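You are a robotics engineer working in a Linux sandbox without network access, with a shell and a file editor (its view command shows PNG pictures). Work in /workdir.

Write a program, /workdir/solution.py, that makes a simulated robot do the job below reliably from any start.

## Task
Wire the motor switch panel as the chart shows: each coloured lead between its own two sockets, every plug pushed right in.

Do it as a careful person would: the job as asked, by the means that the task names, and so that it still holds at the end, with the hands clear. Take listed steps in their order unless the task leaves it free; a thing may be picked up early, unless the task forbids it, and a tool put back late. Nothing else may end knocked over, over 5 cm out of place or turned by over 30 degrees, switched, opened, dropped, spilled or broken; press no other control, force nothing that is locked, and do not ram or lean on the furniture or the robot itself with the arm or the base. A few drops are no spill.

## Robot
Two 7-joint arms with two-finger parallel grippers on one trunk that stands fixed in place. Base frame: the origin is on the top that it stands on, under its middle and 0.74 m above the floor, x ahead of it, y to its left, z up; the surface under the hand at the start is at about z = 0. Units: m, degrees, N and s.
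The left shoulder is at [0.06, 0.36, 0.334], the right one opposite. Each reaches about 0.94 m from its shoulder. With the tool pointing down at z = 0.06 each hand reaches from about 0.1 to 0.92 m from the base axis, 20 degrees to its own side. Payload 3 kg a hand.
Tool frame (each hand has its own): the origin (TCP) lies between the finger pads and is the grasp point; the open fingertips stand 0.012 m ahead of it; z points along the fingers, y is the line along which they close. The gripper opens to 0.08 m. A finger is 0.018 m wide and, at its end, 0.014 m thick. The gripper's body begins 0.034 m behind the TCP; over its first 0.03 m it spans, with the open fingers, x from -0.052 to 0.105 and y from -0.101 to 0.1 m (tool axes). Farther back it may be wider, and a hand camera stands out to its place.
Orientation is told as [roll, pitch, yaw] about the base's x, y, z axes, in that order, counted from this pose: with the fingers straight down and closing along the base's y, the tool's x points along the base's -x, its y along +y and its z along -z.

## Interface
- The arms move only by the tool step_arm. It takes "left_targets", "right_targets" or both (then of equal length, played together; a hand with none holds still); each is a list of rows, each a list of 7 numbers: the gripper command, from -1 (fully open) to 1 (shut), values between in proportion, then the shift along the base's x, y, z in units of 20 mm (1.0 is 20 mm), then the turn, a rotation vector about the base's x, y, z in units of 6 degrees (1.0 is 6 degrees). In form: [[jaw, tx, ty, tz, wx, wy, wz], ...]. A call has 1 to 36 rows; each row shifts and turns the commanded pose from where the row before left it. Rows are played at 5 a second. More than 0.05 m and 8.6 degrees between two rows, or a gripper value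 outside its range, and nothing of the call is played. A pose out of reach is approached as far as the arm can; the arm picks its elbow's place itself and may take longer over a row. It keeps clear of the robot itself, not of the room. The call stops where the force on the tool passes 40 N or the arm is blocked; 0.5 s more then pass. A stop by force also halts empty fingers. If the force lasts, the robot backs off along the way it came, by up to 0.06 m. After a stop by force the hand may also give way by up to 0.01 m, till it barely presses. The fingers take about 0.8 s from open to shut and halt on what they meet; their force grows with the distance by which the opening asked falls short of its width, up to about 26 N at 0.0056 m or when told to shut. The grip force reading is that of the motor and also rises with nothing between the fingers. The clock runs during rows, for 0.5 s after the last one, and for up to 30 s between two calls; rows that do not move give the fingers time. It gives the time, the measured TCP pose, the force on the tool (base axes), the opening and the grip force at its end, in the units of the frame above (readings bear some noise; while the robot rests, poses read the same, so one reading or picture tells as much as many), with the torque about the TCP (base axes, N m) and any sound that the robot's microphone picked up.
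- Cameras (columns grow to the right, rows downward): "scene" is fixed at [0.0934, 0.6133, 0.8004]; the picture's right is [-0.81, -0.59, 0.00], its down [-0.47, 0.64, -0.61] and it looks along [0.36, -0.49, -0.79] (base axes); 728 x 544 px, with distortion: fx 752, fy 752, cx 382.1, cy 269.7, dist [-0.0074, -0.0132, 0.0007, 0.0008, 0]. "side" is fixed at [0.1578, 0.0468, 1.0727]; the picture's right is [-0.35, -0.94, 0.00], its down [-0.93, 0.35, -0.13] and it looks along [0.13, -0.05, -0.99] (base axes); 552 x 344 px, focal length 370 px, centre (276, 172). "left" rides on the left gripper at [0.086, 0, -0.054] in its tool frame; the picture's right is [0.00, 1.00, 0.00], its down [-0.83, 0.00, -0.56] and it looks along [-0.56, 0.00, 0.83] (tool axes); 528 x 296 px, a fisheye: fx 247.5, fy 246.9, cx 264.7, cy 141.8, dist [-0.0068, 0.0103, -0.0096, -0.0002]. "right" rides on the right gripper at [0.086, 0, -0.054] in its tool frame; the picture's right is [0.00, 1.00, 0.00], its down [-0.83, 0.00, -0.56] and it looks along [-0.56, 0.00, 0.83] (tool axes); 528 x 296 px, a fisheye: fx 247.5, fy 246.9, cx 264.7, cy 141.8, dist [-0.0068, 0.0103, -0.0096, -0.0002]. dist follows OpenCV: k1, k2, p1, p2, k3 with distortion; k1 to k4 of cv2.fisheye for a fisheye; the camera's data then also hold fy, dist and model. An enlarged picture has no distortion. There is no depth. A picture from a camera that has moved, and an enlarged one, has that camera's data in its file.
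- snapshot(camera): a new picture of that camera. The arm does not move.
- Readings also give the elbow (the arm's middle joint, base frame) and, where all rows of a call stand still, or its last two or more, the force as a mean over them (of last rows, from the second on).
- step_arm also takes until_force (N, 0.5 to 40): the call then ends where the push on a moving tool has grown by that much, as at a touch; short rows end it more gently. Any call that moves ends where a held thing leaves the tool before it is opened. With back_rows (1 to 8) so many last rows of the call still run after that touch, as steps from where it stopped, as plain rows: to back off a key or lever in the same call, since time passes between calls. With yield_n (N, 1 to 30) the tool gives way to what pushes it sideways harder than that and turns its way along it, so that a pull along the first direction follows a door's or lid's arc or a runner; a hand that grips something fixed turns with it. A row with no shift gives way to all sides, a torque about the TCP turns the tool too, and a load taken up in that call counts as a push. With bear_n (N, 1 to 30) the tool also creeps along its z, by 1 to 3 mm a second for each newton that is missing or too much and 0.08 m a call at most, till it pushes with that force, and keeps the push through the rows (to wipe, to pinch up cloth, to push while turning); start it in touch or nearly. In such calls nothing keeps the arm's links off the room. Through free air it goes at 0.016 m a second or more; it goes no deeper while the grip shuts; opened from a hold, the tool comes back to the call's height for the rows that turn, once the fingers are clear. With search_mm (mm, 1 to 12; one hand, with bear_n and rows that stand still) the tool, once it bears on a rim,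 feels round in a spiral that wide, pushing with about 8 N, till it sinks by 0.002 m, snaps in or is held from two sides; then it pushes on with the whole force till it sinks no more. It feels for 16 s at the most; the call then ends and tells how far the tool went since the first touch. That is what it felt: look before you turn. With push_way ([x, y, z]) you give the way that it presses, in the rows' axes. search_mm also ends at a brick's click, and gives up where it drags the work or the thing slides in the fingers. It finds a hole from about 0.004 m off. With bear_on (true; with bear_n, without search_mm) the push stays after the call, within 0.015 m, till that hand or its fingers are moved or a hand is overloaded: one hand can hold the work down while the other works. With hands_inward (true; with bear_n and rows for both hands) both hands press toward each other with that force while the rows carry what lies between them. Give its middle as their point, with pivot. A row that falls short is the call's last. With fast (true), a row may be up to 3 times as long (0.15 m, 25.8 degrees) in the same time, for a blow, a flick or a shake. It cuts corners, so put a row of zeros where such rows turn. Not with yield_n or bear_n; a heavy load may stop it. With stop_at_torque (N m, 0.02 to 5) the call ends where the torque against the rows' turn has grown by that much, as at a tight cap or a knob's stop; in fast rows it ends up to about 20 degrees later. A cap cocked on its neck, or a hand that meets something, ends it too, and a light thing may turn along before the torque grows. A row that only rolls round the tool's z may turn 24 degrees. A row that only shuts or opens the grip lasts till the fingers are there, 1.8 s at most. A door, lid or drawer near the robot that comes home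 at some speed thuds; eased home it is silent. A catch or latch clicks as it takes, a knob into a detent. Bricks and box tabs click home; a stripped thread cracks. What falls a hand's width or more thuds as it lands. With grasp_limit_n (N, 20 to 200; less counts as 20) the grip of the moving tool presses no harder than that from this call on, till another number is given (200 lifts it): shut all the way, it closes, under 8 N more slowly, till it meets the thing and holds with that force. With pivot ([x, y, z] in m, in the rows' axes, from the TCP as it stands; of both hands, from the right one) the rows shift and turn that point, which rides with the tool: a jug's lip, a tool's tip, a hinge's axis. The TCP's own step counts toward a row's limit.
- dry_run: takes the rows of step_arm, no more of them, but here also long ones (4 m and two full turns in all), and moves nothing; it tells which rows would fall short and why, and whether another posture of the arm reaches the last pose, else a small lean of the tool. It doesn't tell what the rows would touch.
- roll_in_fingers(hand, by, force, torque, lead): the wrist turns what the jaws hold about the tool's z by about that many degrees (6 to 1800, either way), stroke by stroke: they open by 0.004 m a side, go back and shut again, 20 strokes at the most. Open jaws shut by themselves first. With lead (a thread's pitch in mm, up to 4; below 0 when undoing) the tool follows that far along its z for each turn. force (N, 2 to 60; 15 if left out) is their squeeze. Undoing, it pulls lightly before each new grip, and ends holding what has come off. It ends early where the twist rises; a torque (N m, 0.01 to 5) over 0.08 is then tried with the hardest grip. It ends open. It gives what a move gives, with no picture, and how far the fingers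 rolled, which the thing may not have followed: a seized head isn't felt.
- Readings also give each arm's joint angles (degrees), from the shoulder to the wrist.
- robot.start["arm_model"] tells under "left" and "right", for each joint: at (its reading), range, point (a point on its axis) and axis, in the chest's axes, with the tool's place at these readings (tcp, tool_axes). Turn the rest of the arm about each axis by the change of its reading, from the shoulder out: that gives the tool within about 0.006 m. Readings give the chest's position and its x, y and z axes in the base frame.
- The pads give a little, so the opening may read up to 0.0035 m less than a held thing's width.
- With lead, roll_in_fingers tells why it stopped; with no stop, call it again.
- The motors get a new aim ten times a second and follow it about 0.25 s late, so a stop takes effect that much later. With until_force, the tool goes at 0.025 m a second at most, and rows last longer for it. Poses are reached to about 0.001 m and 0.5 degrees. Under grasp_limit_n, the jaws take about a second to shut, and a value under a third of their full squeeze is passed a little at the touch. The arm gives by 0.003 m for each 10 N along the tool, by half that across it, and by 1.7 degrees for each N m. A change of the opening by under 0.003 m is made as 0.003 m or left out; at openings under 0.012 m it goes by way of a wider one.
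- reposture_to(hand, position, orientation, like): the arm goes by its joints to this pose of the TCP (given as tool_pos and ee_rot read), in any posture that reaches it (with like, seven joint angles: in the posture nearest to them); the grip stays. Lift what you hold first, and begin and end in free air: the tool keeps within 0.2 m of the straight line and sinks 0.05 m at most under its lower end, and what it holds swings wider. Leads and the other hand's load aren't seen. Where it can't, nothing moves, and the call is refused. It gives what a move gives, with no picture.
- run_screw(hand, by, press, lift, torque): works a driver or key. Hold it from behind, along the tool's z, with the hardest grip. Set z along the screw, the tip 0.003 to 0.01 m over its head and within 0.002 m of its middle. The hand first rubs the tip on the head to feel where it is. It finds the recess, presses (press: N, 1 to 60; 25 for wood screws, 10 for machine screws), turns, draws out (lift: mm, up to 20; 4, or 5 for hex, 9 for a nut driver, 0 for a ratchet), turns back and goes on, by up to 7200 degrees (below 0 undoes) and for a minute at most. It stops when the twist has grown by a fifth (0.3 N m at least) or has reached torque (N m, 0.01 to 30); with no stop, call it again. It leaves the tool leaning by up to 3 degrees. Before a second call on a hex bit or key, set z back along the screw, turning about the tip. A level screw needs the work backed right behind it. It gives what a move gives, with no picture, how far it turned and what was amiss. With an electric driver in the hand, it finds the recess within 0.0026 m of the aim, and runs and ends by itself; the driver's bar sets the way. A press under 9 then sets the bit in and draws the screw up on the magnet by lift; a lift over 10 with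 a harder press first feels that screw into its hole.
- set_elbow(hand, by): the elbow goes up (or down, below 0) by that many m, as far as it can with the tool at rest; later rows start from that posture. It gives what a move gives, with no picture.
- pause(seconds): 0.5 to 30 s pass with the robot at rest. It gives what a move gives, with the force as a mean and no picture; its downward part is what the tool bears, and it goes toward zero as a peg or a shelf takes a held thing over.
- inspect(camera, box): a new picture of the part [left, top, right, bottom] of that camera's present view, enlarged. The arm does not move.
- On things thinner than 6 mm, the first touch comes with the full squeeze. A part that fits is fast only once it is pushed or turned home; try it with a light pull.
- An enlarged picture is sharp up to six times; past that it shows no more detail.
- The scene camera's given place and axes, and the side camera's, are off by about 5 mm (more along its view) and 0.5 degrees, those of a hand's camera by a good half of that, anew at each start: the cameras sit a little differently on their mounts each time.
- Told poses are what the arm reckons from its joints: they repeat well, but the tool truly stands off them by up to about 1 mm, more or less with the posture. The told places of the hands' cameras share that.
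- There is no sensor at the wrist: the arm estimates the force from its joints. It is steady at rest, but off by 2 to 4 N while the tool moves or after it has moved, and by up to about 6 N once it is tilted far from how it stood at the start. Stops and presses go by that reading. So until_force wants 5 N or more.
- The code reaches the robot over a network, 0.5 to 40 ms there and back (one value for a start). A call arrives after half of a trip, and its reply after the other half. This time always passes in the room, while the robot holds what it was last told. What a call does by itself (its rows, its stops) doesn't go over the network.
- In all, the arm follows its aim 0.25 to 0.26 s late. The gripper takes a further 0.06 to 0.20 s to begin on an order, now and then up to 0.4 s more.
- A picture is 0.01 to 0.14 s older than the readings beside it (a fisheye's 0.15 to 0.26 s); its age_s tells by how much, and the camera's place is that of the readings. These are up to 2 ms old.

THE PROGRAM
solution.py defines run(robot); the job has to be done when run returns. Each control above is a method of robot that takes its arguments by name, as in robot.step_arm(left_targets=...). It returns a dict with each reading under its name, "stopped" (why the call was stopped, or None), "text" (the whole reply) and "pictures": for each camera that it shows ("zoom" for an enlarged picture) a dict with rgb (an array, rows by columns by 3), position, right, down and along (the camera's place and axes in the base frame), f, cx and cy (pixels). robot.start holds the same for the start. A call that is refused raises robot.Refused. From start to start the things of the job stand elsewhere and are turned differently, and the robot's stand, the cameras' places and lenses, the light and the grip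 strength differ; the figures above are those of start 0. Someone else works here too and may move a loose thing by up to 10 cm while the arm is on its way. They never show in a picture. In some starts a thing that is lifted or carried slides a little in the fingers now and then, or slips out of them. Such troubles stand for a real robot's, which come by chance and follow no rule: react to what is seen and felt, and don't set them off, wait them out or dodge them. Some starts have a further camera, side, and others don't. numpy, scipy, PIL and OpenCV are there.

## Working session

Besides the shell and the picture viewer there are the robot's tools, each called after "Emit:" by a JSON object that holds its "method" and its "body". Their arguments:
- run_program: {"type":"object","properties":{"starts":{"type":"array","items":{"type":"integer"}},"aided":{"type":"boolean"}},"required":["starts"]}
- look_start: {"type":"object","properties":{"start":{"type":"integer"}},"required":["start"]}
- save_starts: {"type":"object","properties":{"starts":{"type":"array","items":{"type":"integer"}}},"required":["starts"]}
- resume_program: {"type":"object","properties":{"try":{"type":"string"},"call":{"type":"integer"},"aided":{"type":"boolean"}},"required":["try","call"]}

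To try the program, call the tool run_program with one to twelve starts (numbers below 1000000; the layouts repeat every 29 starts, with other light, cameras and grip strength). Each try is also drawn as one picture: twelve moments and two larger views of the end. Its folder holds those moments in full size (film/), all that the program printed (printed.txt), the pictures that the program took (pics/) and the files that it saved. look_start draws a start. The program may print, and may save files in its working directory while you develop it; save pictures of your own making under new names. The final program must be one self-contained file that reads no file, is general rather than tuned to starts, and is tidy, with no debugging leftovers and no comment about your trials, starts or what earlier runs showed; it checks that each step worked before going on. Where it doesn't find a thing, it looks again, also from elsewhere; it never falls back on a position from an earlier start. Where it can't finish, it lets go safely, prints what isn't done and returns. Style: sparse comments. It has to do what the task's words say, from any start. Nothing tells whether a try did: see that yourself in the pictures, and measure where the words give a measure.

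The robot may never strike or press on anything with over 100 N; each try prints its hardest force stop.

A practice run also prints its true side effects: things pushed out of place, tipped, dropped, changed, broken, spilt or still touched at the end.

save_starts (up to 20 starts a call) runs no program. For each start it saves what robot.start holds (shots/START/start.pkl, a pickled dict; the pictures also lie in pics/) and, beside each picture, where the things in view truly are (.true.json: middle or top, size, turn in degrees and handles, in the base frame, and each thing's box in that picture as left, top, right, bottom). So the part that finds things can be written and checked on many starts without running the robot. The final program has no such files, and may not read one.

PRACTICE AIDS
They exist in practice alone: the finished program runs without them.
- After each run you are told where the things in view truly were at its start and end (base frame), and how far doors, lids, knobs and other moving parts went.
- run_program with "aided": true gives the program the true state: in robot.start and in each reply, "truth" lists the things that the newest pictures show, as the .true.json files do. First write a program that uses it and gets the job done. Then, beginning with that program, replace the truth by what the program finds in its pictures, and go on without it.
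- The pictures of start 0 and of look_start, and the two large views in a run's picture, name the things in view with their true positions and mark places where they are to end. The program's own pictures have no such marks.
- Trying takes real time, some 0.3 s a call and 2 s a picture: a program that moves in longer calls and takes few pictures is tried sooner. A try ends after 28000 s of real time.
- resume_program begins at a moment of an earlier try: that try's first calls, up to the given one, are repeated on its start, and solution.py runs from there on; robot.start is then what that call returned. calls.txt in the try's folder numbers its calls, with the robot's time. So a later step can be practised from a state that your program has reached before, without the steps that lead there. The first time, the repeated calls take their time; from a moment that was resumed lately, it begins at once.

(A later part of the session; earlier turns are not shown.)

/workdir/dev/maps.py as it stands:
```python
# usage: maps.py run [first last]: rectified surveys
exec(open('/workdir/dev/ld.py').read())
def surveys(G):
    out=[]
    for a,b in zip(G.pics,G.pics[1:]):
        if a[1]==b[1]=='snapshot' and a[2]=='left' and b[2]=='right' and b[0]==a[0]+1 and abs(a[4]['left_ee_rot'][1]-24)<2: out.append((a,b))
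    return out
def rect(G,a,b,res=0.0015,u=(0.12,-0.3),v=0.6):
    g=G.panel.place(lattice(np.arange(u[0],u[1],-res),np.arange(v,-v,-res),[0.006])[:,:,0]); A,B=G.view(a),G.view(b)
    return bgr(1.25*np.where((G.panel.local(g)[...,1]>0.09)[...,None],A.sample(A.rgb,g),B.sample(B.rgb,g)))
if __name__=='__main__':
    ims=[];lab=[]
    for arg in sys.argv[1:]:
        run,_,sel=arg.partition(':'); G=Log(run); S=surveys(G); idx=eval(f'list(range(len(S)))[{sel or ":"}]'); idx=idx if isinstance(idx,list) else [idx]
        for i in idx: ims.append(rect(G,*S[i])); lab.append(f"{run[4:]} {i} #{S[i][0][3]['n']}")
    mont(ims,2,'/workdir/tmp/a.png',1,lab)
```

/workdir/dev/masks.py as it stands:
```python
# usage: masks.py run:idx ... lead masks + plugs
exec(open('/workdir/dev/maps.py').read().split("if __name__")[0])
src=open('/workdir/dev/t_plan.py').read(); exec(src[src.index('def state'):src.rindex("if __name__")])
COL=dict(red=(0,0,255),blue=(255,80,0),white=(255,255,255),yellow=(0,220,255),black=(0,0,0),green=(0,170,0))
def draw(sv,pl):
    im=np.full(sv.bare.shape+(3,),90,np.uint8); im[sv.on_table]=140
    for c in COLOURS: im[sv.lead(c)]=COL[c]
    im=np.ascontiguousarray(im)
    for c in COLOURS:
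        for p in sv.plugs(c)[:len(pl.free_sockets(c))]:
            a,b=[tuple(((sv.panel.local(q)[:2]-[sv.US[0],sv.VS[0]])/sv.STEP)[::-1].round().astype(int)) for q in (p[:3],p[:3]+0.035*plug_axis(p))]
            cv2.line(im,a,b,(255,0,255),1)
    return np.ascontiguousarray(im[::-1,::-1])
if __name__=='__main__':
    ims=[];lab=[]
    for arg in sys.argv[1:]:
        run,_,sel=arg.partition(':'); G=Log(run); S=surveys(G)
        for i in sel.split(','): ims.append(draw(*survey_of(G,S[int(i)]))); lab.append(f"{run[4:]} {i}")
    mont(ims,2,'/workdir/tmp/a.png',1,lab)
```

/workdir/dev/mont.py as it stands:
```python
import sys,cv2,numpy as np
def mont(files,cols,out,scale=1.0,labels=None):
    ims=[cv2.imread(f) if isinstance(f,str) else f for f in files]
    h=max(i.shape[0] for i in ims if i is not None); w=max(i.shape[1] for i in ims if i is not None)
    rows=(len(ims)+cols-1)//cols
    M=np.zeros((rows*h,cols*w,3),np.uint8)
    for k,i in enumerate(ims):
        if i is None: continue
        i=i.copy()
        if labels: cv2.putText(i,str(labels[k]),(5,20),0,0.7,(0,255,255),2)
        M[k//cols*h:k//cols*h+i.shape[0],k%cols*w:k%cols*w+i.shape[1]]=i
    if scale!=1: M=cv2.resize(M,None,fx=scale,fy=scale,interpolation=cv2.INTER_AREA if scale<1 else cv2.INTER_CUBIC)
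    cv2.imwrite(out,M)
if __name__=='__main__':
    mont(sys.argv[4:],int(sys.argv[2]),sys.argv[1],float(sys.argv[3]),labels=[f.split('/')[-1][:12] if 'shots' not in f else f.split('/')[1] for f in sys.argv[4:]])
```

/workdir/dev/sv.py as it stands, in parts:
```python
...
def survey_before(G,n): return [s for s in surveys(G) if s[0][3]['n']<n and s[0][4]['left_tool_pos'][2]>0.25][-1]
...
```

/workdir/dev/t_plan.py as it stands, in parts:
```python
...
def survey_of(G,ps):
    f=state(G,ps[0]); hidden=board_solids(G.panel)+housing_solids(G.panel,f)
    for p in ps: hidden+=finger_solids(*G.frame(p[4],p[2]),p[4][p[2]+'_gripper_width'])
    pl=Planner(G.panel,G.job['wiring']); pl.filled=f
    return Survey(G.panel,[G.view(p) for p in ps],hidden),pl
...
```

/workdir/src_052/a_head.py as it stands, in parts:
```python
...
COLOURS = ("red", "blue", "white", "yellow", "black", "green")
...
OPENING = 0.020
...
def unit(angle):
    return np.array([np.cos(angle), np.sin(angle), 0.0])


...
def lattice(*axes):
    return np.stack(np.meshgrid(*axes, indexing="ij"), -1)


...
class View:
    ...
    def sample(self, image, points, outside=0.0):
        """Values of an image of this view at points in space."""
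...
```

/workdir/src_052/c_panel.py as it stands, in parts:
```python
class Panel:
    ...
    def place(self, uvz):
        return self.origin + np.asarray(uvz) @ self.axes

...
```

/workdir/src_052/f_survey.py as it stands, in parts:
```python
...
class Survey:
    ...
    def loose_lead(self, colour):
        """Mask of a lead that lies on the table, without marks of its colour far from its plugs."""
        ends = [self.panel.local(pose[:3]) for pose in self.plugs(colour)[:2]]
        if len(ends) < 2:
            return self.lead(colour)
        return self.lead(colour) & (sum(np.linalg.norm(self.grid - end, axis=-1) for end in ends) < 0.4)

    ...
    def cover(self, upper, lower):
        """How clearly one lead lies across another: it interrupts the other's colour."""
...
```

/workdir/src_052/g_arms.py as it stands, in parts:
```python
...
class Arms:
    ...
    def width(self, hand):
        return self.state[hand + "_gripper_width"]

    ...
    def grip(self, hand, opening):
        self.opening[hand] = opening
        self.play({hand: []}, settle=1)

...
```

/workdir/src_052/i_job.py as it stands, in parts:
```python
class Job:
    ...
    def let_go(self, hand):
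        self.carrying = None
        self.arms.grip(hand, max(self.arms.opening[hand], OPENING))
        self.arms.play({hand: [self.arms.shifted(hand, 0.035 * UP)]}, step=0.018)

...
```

View /workdir/tmp/a.png

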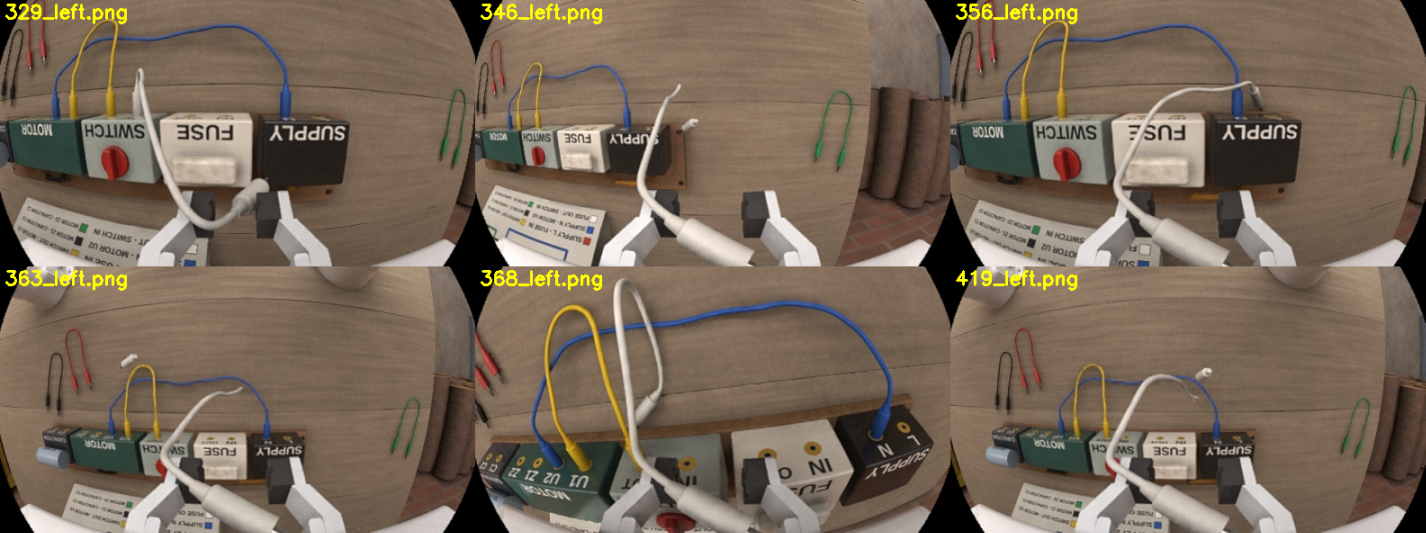

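```bash
cd /workdir
python3 - <<'E'
import re
p='src/i_job.py'; s=open(p).read()
s=s.replace("""        self.arms.grip(hand, max(self.arms.opening[hand], OPENING))
""","""        self.arms.grip(hand, max(OPENING, self.arms.width(hand) + 0.009))
""")
open(p,'w').write(s)
E
grep -n "let_go" src/*.py; bash dev/build.sh; cat dev/ld.py; cat dev/t_cover.py; cat dev/story.py
```

```text
src/i_job.py:249:    def let_go(self, hand):
src/i_job.py:295:        self.let_go(hand)
src/i_job.py:315:        self.let_go(move.hand)
src/i_job.py:340:                self.let_go(hand)
1455 solution.py
import sys,glob,pickle,time; sys.path.insert(0,'/workdir/dev')
from mont import mont
DEBUG=[]
exec(''.join(open(f).read() for f in sorted(glob.glob('/workdir/src/*.py'))))
np.set_printoptions(precision=2,suppress=True,linewidth=170)
def rot(rpy): return attitude(*np.radians(rpy)[::-1])
S9=(0,4,5,7,8,16,19,24,25,26,27,28)
def save(f,rgb): cv2.imwrite(f,np.ascontiguousarray(np.clip(rgb,0,255).astype(np.uint8)[...,::-1]) if rgb.ndim==3 else np.clip(rgb,0,255).astype(np.uint8))
def bgr(rgb): return np.ascontiguousarray(np.clip(rgb,0,255).astype(np.uint8)[...,::-1])
def load9(s):
    L=pickle.load(open(f'/workdir/runs/009_start{s}/log.pkl','rb')); off={}
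    def tool(k,h): st=L[k][1]['state']; return np.array(st[h+'_tool_pos']),rot(st[h+'_ee_rot'])
    for k,h in enumerate(HANDS): off[h]=mount_error(View(L[k][1]['pictures'][h]),*tool(k,h))
    def view(k):
        h=list(L[k][1]['pictures'])[0]; return View(L[k][1]['pictures'][h],tool(k,h)[1]@off[h][0],tool(k,h)[1]@off[h][1])
    return L,view,tool,off
class Log:
    def __init__(s,run):
        s.L=pickle.load(open(f'/workdir/runs/{run}/log.pkl','rb')); s.job=s.L[-1][2]; s.panel=Panel(*s.job['panel']); s.pics=[]; st=None
        for i,(name,k,d) in enumerate(s.L):
            if name in('step_arm','pause','reposture_to'): st=d
            if name in('snapshot','inspect'): s.pics.append((i,name,k['camera'],d,st))
    def frame(s,st,h): return np.array(st[h+'_tool_pos']),rot(st[h+'_ee_rot'])
    def view(s,p):
        i,name,h,d,st=p; pic=dict(list(d['pictures'].values())[0]); pic['rgb']=cv2.imdecode(pic['jpg'],1)
        return View(pic,*s.job['mount'][h]@s.frame(st,h)[1].T)
    def uvz(s,p): return (s.panel.local(np.array(p[:3]))*1000).round(1)
    def truth(s,d,col): return [f"{s.uvz(t['centre']).round(0)}y{t['yaw']+90:.0f}t{t['tilt']}" for t in d.get('truth',[]) if t['name']==col+' plug']
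    def story(s,verbose=False):
        col=None; last=None; prev=None
        for i,(name,k,d) in enumerate(s.L):
            if name!='note' and name!='job': last=d
            if name=='step_arm': st=d
            if name=='step_arm' and (d['stopped'] and 'until_force' not in k or d.get('heard') not in (None,'snap')): print('     #',d['n'],'STOP/heard',str(d['stopped'])[:90],d.get('heard'))
            if name=='note':
                if k=='plan':
                    col=d['colour']; hand=d['hand']
                    nxt=next((e[1] for e in s.L[i+1:] if e[0]=='note'),None); again=prev=='plan'
                    if nxt!='plan' or again and 0: print(f"#{last['n']} t={st['time_s']:.0f}",col,'park' if d['park'] else f"-> {d['socket']}",hand,d.get('kind'),s.uvz(d['plug'])[:2].round(0),round(np.degrees(d['plug'][3])),'hand',round(np.degrees(d['grasp'][3])),d['grasp'][4],'goal',s.uvz(d['goal'])[:2].round(0) if d['park'] else '','side',d.get('side'),'cost',round(float(d.get('cost',0)),1))
                    elif again: print(f"#{last['n']} t={st['time_s']:.0f}",col,'park' if d['park'] else f"-> {d['socket']}",hand,d.get('kind'),s.uvz(d['plug'])[:2].round(0),round(np.degrees(d['plug'][3])),'hand',round(np.degrees(d['grasp'][3])),d['grasp'][4],'goal',s.uvz(d['goal'])[:2].round(0) if d['park'] else '','side',d.get('side'),'cost',round(float(d.get('cost',0)),1))
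                elif k=='fit':
                    p,ax=d['frame']; e=(d['plug'][:3]-p-ax@d['held'][0])*1000
                    T=[t for t in last.get('truth',[]) if t['name']==col+' plug']; tr=''
                    if T: t=min(T,key=lambda t:np.linalg.norm(t['centre']-d['plug'][:3])); tr=f"err {(d['plug'][:3]-t['centre'])*1000} tilt {t['tilt']} yaw {t['yaw']+90:.0f}"
                    if verbose or abs(d['plug'][4])>0.04 or d['quality']<0.55 or d['clarity']<0.15 or abs(e[0])>5: print(f"     #{last['n']} fit d={e.round(1)} rise {np.degrees(d['plug'][4]):.1f} q {d['quality']:.2f} ring {(s.uvz(d['ring'])-[0,SOCKETS[d['socket']]*1000,50])[1:].round(1)} {d['clarity']:.2f}",tr)
                elif k=='near':
                    if verbose: print('     near',s.uvz(d['plug']),round(np.degrees(d['plug'][3])),'grasp',s.uvz(d['grasp']),round(np.degrees(d['grasp'][3])))
                elif k in('enter','push','search'): (verbose or k=='search' or k=='push' and not d['snapped']) and print('      ',k,round(d['depth']*1000,1),d.get('snapped',''),'F',st[hand+'_force'],'w',st[hand+'_gripper_width'])
                elif k=='seat': print(f"       seat {d['socket']} {d['score']:.2f} rough {s.uvz(d['rough'])[0]+26:.1f} depth {(d['depth'] or 0)*1000:.2f}") if verbose else None
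                else: print('     #',last and last['n'],k,d)
                prev=k if not(k=='plan' and prev=='plan') else None
exec(open('/workdir/dev/sv.py').read().rsplit("if __name__",1)[0])
import os
def cover2(s,upper,lower):
    below, spanned = s.ink[lower], 0.0
    for angle in np.linspace(0, np.pi, 8, endpoint=False):
        shift = 3 * unit(angle)[:2]
        ends = [cv2.warpAffine(below, np.c_[np.eye(2), side * shift], below.shape[::-1]) for side in (-1, 1)]
        spanned = np.maximum(spanned, np.minimum(*ends))
    ends = [s.panel.local(pose[:3]) for pose in s.plugs(upper)[:2]]
    near=sum(np.linalg.norm(s.grid - end, axis=-1) for end in ends) < 0.4 if len(ends)==2 else s.lead(upper)
    return float((np.maximum(spanned - below - 0.2, 0) * s.ink[upper] * near).sum())
runs=[r for r in sorted(os.listdir('/workdir/runs')) if r[:3] in('023','026','027')]
for r in runs:
    G=Log(r); sv,pl=survey_of(G,surveys(G)[0]); out=[]
    for a,b in product(COLOURS,COLOURS):
        if a!=b:
            c1,c2=sv.cover(a,b),cover2(sv,a,b)
            if max(c1,c2)>0.25: out.append(f"{a}>{b} {c1:.1f}/{c2:.1f}")
    print(r,'; '.join(out))
exec(open('/workdir/dev/ld.py').read())
for r in sys.argv[1:]: print('==',r); Log(r).story()
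```

Emit:
{"method": "run_program", "body": {"starts": [240]}}

```text
start 240: the program ran to its end; ended at 690 s after 470 calls; force stops 0; side effects: none; picture: runs/054_start240/film.png
truly, at the start (base frame, m): yellow link lead middle [0.203, 0.155, 0.003]; yellow plug middle [0.284, 0.181, 0.006], turned -87.0 degrees; yellow plug middle [0.286, 0.138, 0.006], turned -85.0 degrees; green link lead middle [0.288, 0.104, 0.003]; green plug middle [0.365, 0.141, 0.006], turned -79.0 degrees; green plug middle [0.373, 0.096, 0.006], turned -80.0 degrees; blue link lead middle [0.227, -0.053, 0.003]; blue plug middle [0.303, 0.075, 0.006], turned -77.0 degrees; blue plug middle [0.351, -0.134, 0.006], turned -77.0 degrees; red link lead middle [0.284, -0.24, 0.005]; red plug middle [0.356, -0.191, 0.006], turned -68.0 degrees; red plug middle [0.366, -0.23, 0.006], turned -68.0 degrees; black link lead middle [0.29, -0.296, 0.004]; black plug middle [0.368, -0.329, 0.006], turned -125.0 degrees; black plug middle [0.348, -0.356, 0.006], turned -120.0 degrees; white link lead middle [0.347, 0.326, 0.003]
truly, at the end (base frame, m): yellow link lead middle [0.341, -0.055, 0.031]; yellow plug middle [0.42, -0.022, 0.05], turned -90.0 degrees; yellow plug middle [0.42, -0.086, 0.05], turned -90.0 degrees; green link lead middle [0.352, -0.249, 0.037]; green plug middle [0.42, -0.302, 0.05], turned -90.0 degrees; green plug middle [0.42, -0.2, 0.05], turned -90.0 degrees; blue link lead middle [0.342, 0.03, 0.028]; blue plug middle [0.42, 0.182, 0.05], turned -90.0 degrees; blue plug middle [0.42, -0.124, 0.05], turned -90.0 degrees; red link lead middle [0.353, 0.167, 0.037]; red plug middle [0.42, 0.118, 0.05], turned -91.0 degrees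; red plug middle [0.42, 0.22, 0.05], turned -90.0 degrees; black link lead middle [0.342, -0.214, 0.037]; black plug middle [0.42, -0.264, 0.05], turned 90.0 degrees; black plug middle [0.42, -0.162, 0.05], turned 90.0 degrees; white link lead middle [0.34, 0.047, 0.034]
Trying again: the fingers met something beside the black lead
Trying again: the black lead is not between the pads
Trying again: the black lead is not between the pads
Trying again: the fingers met something beside the black lead
Trying again: the fingers met something beside the black lead
Trying again: the fingers met something beside the black lead
Trying again: the fingers met something beside the black lead
Trying again: the fingers met something beside the black lead
Trying again: the fingers met something beside the black lead
Trying again: the fingers met something beside the black lead
All six leads are wired and every plug is right in.
```

```bash
cd /workdir && python3 dev/story.py 054_start240 | sed -n '1,80p' | cut -c1-170; cat dev/sv.py; ls runs/054_start240/pics | grep -v json | grep -v zoom | tr '\n' ' ' | cut -c700-
```

```text
== 054_start240
#15 t=20 yellow park right plug [-144.  221.] 2 hand 2 0.0 goal [  71. -530.] side -1 cost 4.1
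#32 t=54 green park left plug [-64. 182.] 11 hand 11 0.0 goal [ 71. 620.] side -1 cost 9.8
#48 t=86 blue -> 7 left plug [-78. -94.] 13 hand 13 0.0 goal  side 1 cost 0.4
#68 t=113 blue -> 1 right plug [-126.  116.] 12 hand 12 0.0 goal  side -1 cost 0.2
#89 t=143 yellow -> 6 right plug [  57. -583.] -5 hand -5 0.0 goal  side 1 cost 0.6
#112 t=181 yellow -> 5 left plug [-37.  38.] 20 hand 3 -0.25 goal  side -1 cost 4.3
     #119 fit d=[ 3.8  0.3 -0.1] rise -7.0 q 0.94 ring [ 0.  -0.5] 0.54 
#133 t=210 white -> 4 right plug [  3. 356.] 8 hand -9 -0.25 goal  side 1 cost 5.2
#156 t=246 white -> 3 right plug [-68. 130.] 36 hand 13 0.0 goal  side -1 cost 4.8
#177 t=273 red -> 0 left plug [ -63. -190.] 22 hand 22 0.0 goal  side 1 cost 4.1
#200 t=311 red -> 2 right plug [-43. 333.] 23 hand 6 -0.25 goal  side -1 cost 3.6
#221 t=340 black -> 10 left plug [ -63. -297.] -40 hand -34 -0.25 goal  side 1 cost 9.7
     # 223 trouble {'text': 'the fingers met something beside the black lead'}
#230 t=357 black -> 8 left plug [ -86. -309.] -78 hand -49 -0.25 goal  side -1 cost 12.6
     # 234 trouble {'text': 'the black lead is not between the pads'}
#254 t=383 black -> 8 left plug [ -72. -301.] -33 hand -33 0.0 goal  side -1 cost 15.2
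     # 258 trouble {'text': 'the black lead is not between the pads'}
#267 t=404 black -> 8 left plug [ -46. -301.] -11 hand -11 -0.25 goal  side -1 cost 14.7
     # 269 trouble {'text': 'the fingers met something beside the black lead'}
#276 t=421 black -> 10 left plug [ -44. -301.] -7 hand -7 -0.25 goal  side 1 cost 15.3
     # 278 trouble {'text': 'the fingers met something beside the black lead'}
#296 t=437 black -> 8 right plug [ -43. -300.] -6 hand -6 -0.13 goal  side -1 cost 18.8
     # 298 trouble {'text': 'the fingers met something beside the black lead'}
#306 t=458 black -> 8 left plug [ -60. -327.] -62 hand -28 -0.25 goal  side -1 cost 17.4
     # 308 trouble {'text': 'the fingers met something beside the black lead'}
#315 t=475 black -> 10 left plug [ -44. -301.] -8 hand -8 -0.25 goal  side 1 cost 21.7
     # 317 trouble {'text': 'the fingers met something beside the black lead'}
#335 t=491 black -> 10 right plug [ -60. -326.] -62 hand -28 -0.25 goal  side 1 cost 19.4
     # 337 trouble {'text': 'the fingers met something beside the black lead'}
#344 t=504 black -> 10 right plug [ -44. -302.] -8 hand -8 -0.25 goal  side 1 cost 28.8
     # 346 trouble {'text': 'the fingers met something beside the black lead'}
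#353 t=517 black park right cable [-107. -262.] -40 hand -40 0.55 goal [  28. -560.] side -1 cost 13.9
#369 t=548 black -> 8 right plug [ 106. -569.] -21 hand -21 0.0 goal  side -1 cost 8.9
#394 t=593 black -> 10 left plug [ -59. -232.] -41 hand -30 -0.25 goal  side 1 cost 6.6
#415 t=622 green -> 11 left plug [ 79. 622.] -8 hand -8 -0.25 goal  side -1 cost 5.3
#439 t=664 green -> 9 left plug [ -46. -339.] -25 hand -8 -0.25 goal  side 1 cost 5.4
     #446 fit d=[4.  0.3 0.1] rise 3.3 q 0.93 ring [ 0.1 -0.4] 0.59 
# usage: sv.py run:callno ... : the survey before that call, as picture and masks
exec(open('/workdir/dev/masks.py').read().rsplit("if __name__",1)[0])
def survey_before(G,n): return [s for s in surveys(G) if s[0][3]['n']<n and s[0][4]['left_tool_pos'][2]>0.25][-1]
if __name__=='__main__':
    ims=[];lab=[]
    for arg in sys.argv[1:]:
        run,_,sel=arg.partition(':'); G=Log(run)
        for n in sel.split(','):
            s=survey_before(G,int(n)); ims+=[rect(G,*s,res=0.002,u=(0.2,-0.33),v=0.68),draw(*survey_of(G,s))]; lab+=[f"{run[4:]} {n}",""]
    mont(ims,2,'/workdir/tmp/a.png',1,lab)
ng 305_left.png 310_left.png 311_right.png 314_left.png 320_left.png 321_right.png 331_left.png 332_right.png 335_right.png 341_left.png 342_right.png 346_left.png 351_left.png 352_right.png 356_left.png 361_left.png 362_right.png 372_left.png 373_right.png 376_right.png 382_left.png 383_right.png 386_right.png 391_left.png 392_right.png 395_right.png 408_left.png 409_right.png 412_right.png 435_left.png 436_right.png 439_left.png 457_left.png 458_right.png 461_left.png 482_left.png 483_right.png 486_left.png 504_left.png 505_right.png 
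```

```bash
cd /workdir && cat dev/masks.py | head -40; cat > dev/t_240.py <<'E'
exec(open('/workdir/dev/sv.py').read().rsplit("if __name__",1)[0])
G=Log('054_start240')
for name,k,d in G.L:
    if name=='note' and k=='plan' and d['colour']=='black': print(d['kind'],d['hand'],G.uvz(d['plug'])[:2].round(0),'run_in',d['run_in'],'cost',round(float(d['cost']),1))
for n in (15,133,177):
    sv,pl=survey_of(G,survey_before(G,n)); print(n,'black>red',sv.cover('black','red'),'red>black',sv.cover('red','black'))
E
python3 dev/t_240.py; d=runs/054_start240/pics; python3 dev/mont.py tmp/a.png 3 1 $d/258_left.png $d/268_left.png $(ls $d/29[0-9]_left.png | tail -1) $d/305_left.png $d/314_left.png $d/395_right.png
```

```text
# usage: masks.py run:idx ... lead masks + plugs
exec(open('/workdir/dev/maps.py').read().split("if __name__")[0])
src=open('/workdir/dev/t_plan.py').read(); exec(src[src.index('def state'):src.rindex("if __name__")])
COL=dict(red=(0,0,255),blue=(255,80,0),white=(255,255,255),yellow=(0,220,255),black=(0,0,0),green=(0,170,0))
def draw(sv,pl):
    im=np.full(sv.bare.shape+(3,),90,np.uint8); im[sv.on_table]=140
    for c in COLOURS: im[sv.lead(c)]=COL[c]
    im=np.ascontiguousarray(im)
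    for c in COLOURS:
        for p in sv.plugs(c)[:len(pl.free_sockets(c))]:
            a,b=[tuple(((sv.panel.local(q)[:2]-[sv.US[0],sv.VS[0]])/sv.STEP)[::-1].round().astype(int)) for q in (p[:3],p[:3]+0.035*plug_axis(p))]
            cv2.line(im,a,b,(255,0,255),1)
    return np.ascontiguousarray(im[::-1,::-1])
if __name__=='__main__':
    ims=[];lab=[]
    for arg in sys.argv[1:]:
        run,_,sel=arg.partition(':'); G=Log(run); S=surveys(G)
        for i in sel.split(','): ims.append(draw(*survey_of(G,S[int(i)]))); lab.append(f"{run[4:]} {i}")
    mont(ims,2,'/workdir/tmp/a.png',1,lab)
plug left [ -64. -298.] run_in 0.035 cost 9.6
plug left [ -63. -297.] run_in 0.035 cost 9.7
plug left [ -88. -309.] run_in -0.024 cost 12.5
plug left [ -86. -309.] run_in 0.035 cost 12.6
plug left [ -72. -303.] run_in 0.035 cost 9.4
plug left [ -72. -301.] run_in 0.035 cost 15.2
plug left [ -46. -302.] run_in 0.035 cost 12.8
plug left [ -46. -301.] run_in 0.02 cost 14.7
plug left [ -43. -302.] run_in 0.035 cost 15.4
plug left [ -44. -301.] run_in 0.0 cost 15.3
plug right [ -43. -301.] run_in -0.012 cost 16.2
plug right [ -43. -300.] run_in 0.0 cost 18.8
plug left [ -61. -326.] run_in -0.012 cost 17.4
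plug left [ -60. -327.] run_in -0.012 cost 17.4
plug left [ -44. -301.] run_in 0.035 cost 21.0
plug left [ -44. -301.] run_in 0.035 cost 21.7
plug right [ -60. -328.] run_in 0.0 cost 21.1
plug right [ -60. -326.] run_in 0.0 cost 19.4
plug right [ -44. -302.] run_in -0.012 cost 21.8
plug right [ -44. -302.] run_in 0.0 cost 28.8
cable right [-109. -262.] run_in 0.0 cost 23.0
cable right [-107. -262.] run_in 0.0 cost 13.9
plug right [ 107. -571.] run_in 0.02 cost 9.3
plug right [ 106. -569.] run_in 0.02 cost 8.9
plug left [ -59. -233.] run_in 0.0 cost 6.6
plug left [ -59. -232.] run_in 0.0 cost 6.6
15 black>red 0.0 red>black 0.0866193175315857
133 black>red 0.0 red>black 0.07173501700162888
177 black>red 0.0 red>black 0.1119697093963623[ WARN:0@0.009] global loadsave.cpp:275 findDecoder imread_('runs/054_start240/pics/258_left.png'): can't open/read file: check file path/integrity
[ WARN:0@0.009] global loadsave.cpp:275 findDecoder imread_('runs/054_start240/pics/268_left.png'): can't open/read file: check file path/integrity
```

View /workdir/tmp/a.png

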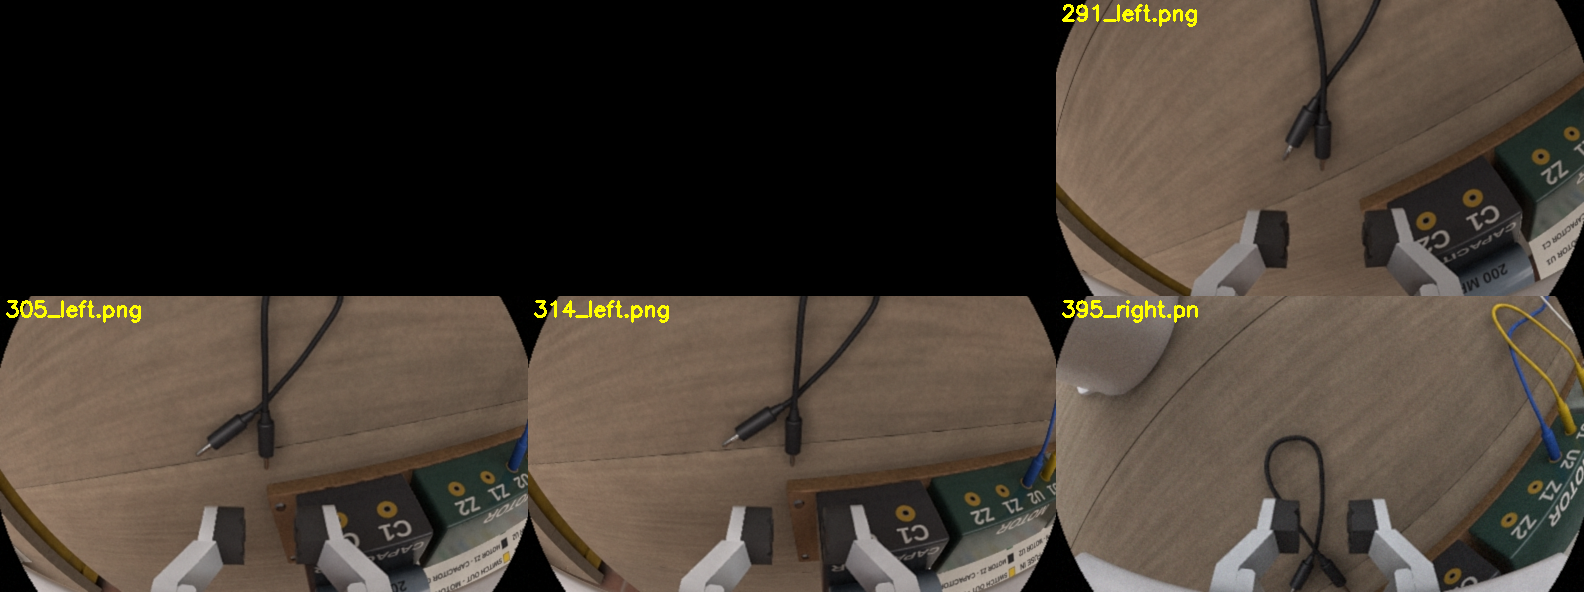

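```bash
cd /workdir && python3 - <<'E'
import glob,collections
by=collections.defaultdict(list)
for f in sorted(glob.glob('runs/*/log.pkl')):
    r=f.split('/')[1]
    if int(r[:3])>=22: by[int(r.split('start')[1])%29].append(r.replace('_start',':'))
for k in sorted(by): print(k,' '.join(by[k][-4:]))
E
cat dev/maps.py | head -30; sed -n '/def state/,/__name__/p' dev/t_plan.py; cat runs/053_start240/pics/012_left.json; cat src/b_calib.py
```

```text
0 023:29 039:116
1 022:1 027:30 033:59
2 031:2 032:2 033:89 039:118
3 023:32 033:61
4 027:33 028:33
5 023:34 039:121
6 023:35
7 023:36
8 028:37 033:66 039:66 054:240
9 023:38
10 023:39
11 023:40
12 023:41 033:70
13 026:13
14 026:14
15 026:15
16 026:16 027:45
17 026:17
18 026:18
19 027:48
20 026:20 028:20
21 027:21 028:21 033:50
22 027:22
23 027:23
24 026:24 033:53 039:53
25 022:25 026:25 033:54 039:112
26 022:26 027:55 028:55 033:84
27 022:27 027:56 033:85
28 022:28 027:57
# usage: maps.py run [first last]: rectified surveys
exec(open('/workdir/dev/ld.py').read())
def surveys(G):
    out=[]
    for a,b in zip(G.pics,G.pics[1:]):
        if a[1]==b[1]=='snapshot' and a[2]=='left' and b[2]=='right' and b[0]==a[0]+1 and abs(a[4]['left_ee_rot'][1]-24)<2: out.append((a,b))
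    return out
def rect(G,a,b,res=0.0015,u=(0.12,-0.3),v=0.6):
    g=G.panel.place(lattice(np.arange(u[0],u[1],-res),np.arange(v,-v,-res),[0.006])[:,:,0]); A,B=G.view(a),G.view(b)
    return bgr(1.25*np.where((G.panel.local(g)[...,1]>0.09)[...,None],A.sample(A.rgb,g),B.sample(B.rgb,g)))
if __name__=='__main__':
    ims=[];lab=[]
    for arg in sys.argv[1:]:
        run,_,sel=arg.partition(':'); G=Log(run); S=surveys(G); idx=eval(f'list(range(len(S)))[{sel or ":"}]'); idx=idx if isinstance(idx,list) else [idx]
        for i in idx: ims.append(rect(G,*S[i])); lab.append(f"{run[4:]} {i} #{S[i][0][3]['n']}")
    mont(ims,2,'/workdir/tmp/a.png',1,lab)
def state(G,a):
    filled={}; cur=None
    for name,k,d in G.L[:a[0]]:
        if name=='note' and k=='plan':
            cur=d
            if d.get('kind')=='seated': filled={s:c for s,c in filled.items() if c!=d['colour']}
        if name=='note' and k=='push' and d['snapped']: filled[cur['socket']]=cur['colour']
    return filled
def survey_of(G,ps):
    f=state(G,ps[0]); hidden=board_solids(G.panel)+housing_solids(G.panel,f)
    for p in ps: hidden+=finger_solids(*G.frame(p[4],p[2]),p[4][p[2]+'_gripper_width'])
    pl=Planner(G.panel,G.job['wiring']); pl.filled=f
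    return Survey(G.panel,[G.view(p) for p in ps],hidden),pl
if __name__=='__main__':
{"position": [0.3038, 0.208, 0.3846], "right": [-0.0006, 1.0, 0.0005], "down": [0.9847, 0.0006, 0.1746], "along": [0.1746, 0.0005, -0.9847], "f": 247.5, "cx": 264.7, "cy": 141.8, "fy": 246.9, "dist": [-0.0068, 0.0103, -0.0096, -0.0002], "model": "fisheye", "age_s": 0.167}def mount_error(view, position, axes):
    """Shift and turn of the camera on its mount (tool axes), from the edges of the fully open fingers."""
    # Edges in mm (outward from the pad, along the tool), with the brighter side on their left.
    edges = [((9.1, -4), (9.1, 8), 8), ((0.4, -13), (6.3, -7), 8), ((14.1, 8), (14.1, -4), 3),
             ((17, -19.5), (9, -7), -3), ((25.5, -20.1), (16, -6.2), -3),
             ((7.5, 9.9), (0, 9.9), 3), ((10, 9.9), (13.3, 9.9), 2)]
    marks = []
    for a, b, count in edges:
        along = np.subtract(b, a)
        normal = np.sign(count) * np.array([along[1], -along[0]]) / np.linalg.norm(along)
        marks += [[p + 0.6 * normal, p - 0.6 * normal] for p in np.linspace(a, b, abs(count))]
    marks = np.array(marks) / 1000
    points = np.concatenate([np.stack([np.full(marks.shape[:2], 0.009), side * (0.04 + marks[..., 0]),
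                                       marks[..., 1]], -1) for side in (-1, 1)])
    grey = cv2.GaussianBlur(view.rgb.mean(2), (0, 0), 0.8)
    grey /= np.median(grey)

    eye, along = (view.origin - position) @ axes, view.axes[2] @ axes

    def contrast(errors):
        rays = points - eye - errors[:, None, None, :3]
        rays -= errors[:, 3, None, None, None] * np.cross(along, rays)
        level = view.sample(grey, view.origin + rays @ axes.T)
        return np.tanh(2 * (level[..., 0] - level[..., 1])).mean(1)

    error, _ = search(contrast, [0, 0, 0, 0], [0.014, 0.012, 0.017, 0], [29, 25, 35, 1], rounds=1)
    error, quality = search(contrast, error, [0.0015, 0.0015, 0.0015, 0.018], [7, 7, 7, 9])
    return error[:3], error[3] * along, quality
```

```bash
cd /workdir && cat > dev/t_cover2.py <<'E'
exec(open('/workdir/dev/sv.py').read().rsplit("if __name__",1)[0])
import os
def cov(s,upper,lower,reaches):
    below, spanned = s.ink[lower], 0.0
    for angle,r in product(np.linspace(0, np.pi, 12, endpoint=False),reaches):
        shift = r * unit(angle)[:2]
        ends = [cv2.warpAffine(below, np.c_[np.eye(2), side * shift], below.shape[::-1]) for side in (-1, 1)]
        spanned = np.maximum(spanned, np.minimum(*ends))
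    return float((np.maximum(spanned - below - 0.2, 0) * s.ink[upper] * s.loose_lead(upper)).sum())
runs={}
for f in sorted(glob.glob('/workdir/runs/*/log.pkl')):
    r=f.split('/')[3]
    if int(r[:3])>=22 and r[:3] not in('028','031','032'): runs[int(r.split('start')[1])%29]=r
ims=[];lab=[]
for k in sorted(runs):
    G=Log(runs[k]); S=surveys(G)[0]; sv,pl=survey_of(G,S); M={c:sv.loose_lead(c) for c in COLOURS}
    for a,b in combinations(COLOURS,2):
        t=ndimage.binary_dilation(M[a],iterations=2)&M[b]
        if t.sum():
            c=sv.grid[t].mean(0); cell=tuple(np.argwhere(t)[0]); V=sv.views[sv.source[cell]]
            g=G.panel.place(lattice(c[0]-np.arange(-.05,.05,.0005),c[1]-np.arange(-.05,.05,.0005),[0.004])[:,:,0])
            ims.append(bgr(1.3*V.sample(V.rgb,g))); lab.append(f"{k}")
            print(k,a,b,'touch',t.sum(),'| old %.1f %.1f'%(sv.cover(a,b),sv.cover(b,a)),'| 3,5: %.1f %.1f'%(cov(sv,a,b,(3,5)),cov(sv,b,a,(3,5))))
mont(ims,7,'/workdir/tmp/a.png',1,lab)
E
time python3 dev/t_cover2.py
```

```text
4 red blue touch 2 | old 0.0 0.4 | 3,5: 0.0 1.1
4 yellow green touch 7 | old 0.0 0.0 | 3,5: 0.0 0.0
5 blue green touch 1 | old 0.0 0.0 | 3,5: 0.0 0.2
6 yellow green touch 1 | old 0.0 0.0 | 3,5: 0.5 0.0
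7 red blue touch 5 | old 0.0 0.0 | 3,5: 0.0 3.2
8 red black touch 2 | old 0.1 0.0 | 3,5: 1.1 0.0
8 yellow green touch 2 | old 0.0 0.0 | 3,5: 0.0 0.0
12 yellow green touch 7 | old 0.0 0.0 | 3,5: 0.0 0.0
19 red blue touch 3 | old 0.0 0.0 | 3,5: 0.0 0.0
19 blue green touch 4 | old 0.0 0.0 | 3,5: 0.0 0.0
24 yellow green touch 4 | old 0.0 0.0 | 3,5: 0.0 0.0
25 red blue touch 7 | old 0.0 0.4 | 3,5: 0.2 0.9
25 yellow green touch 6 | old 0.0 0.0 | 3,5: 0.0 0.0
26 blue green touch 1 | old 0.0 0.0 | 3,5: 0.0 0.0
26 yellow green touch 2 | old 0.0 0.2 | 3,5: 0.0 1.6
28 white yellow touch 9 | old 0.0 0.0 | 3,5: 0.0 0.0
real	0m49.904s
user	0m49.011s
sys	0m1.297s
```

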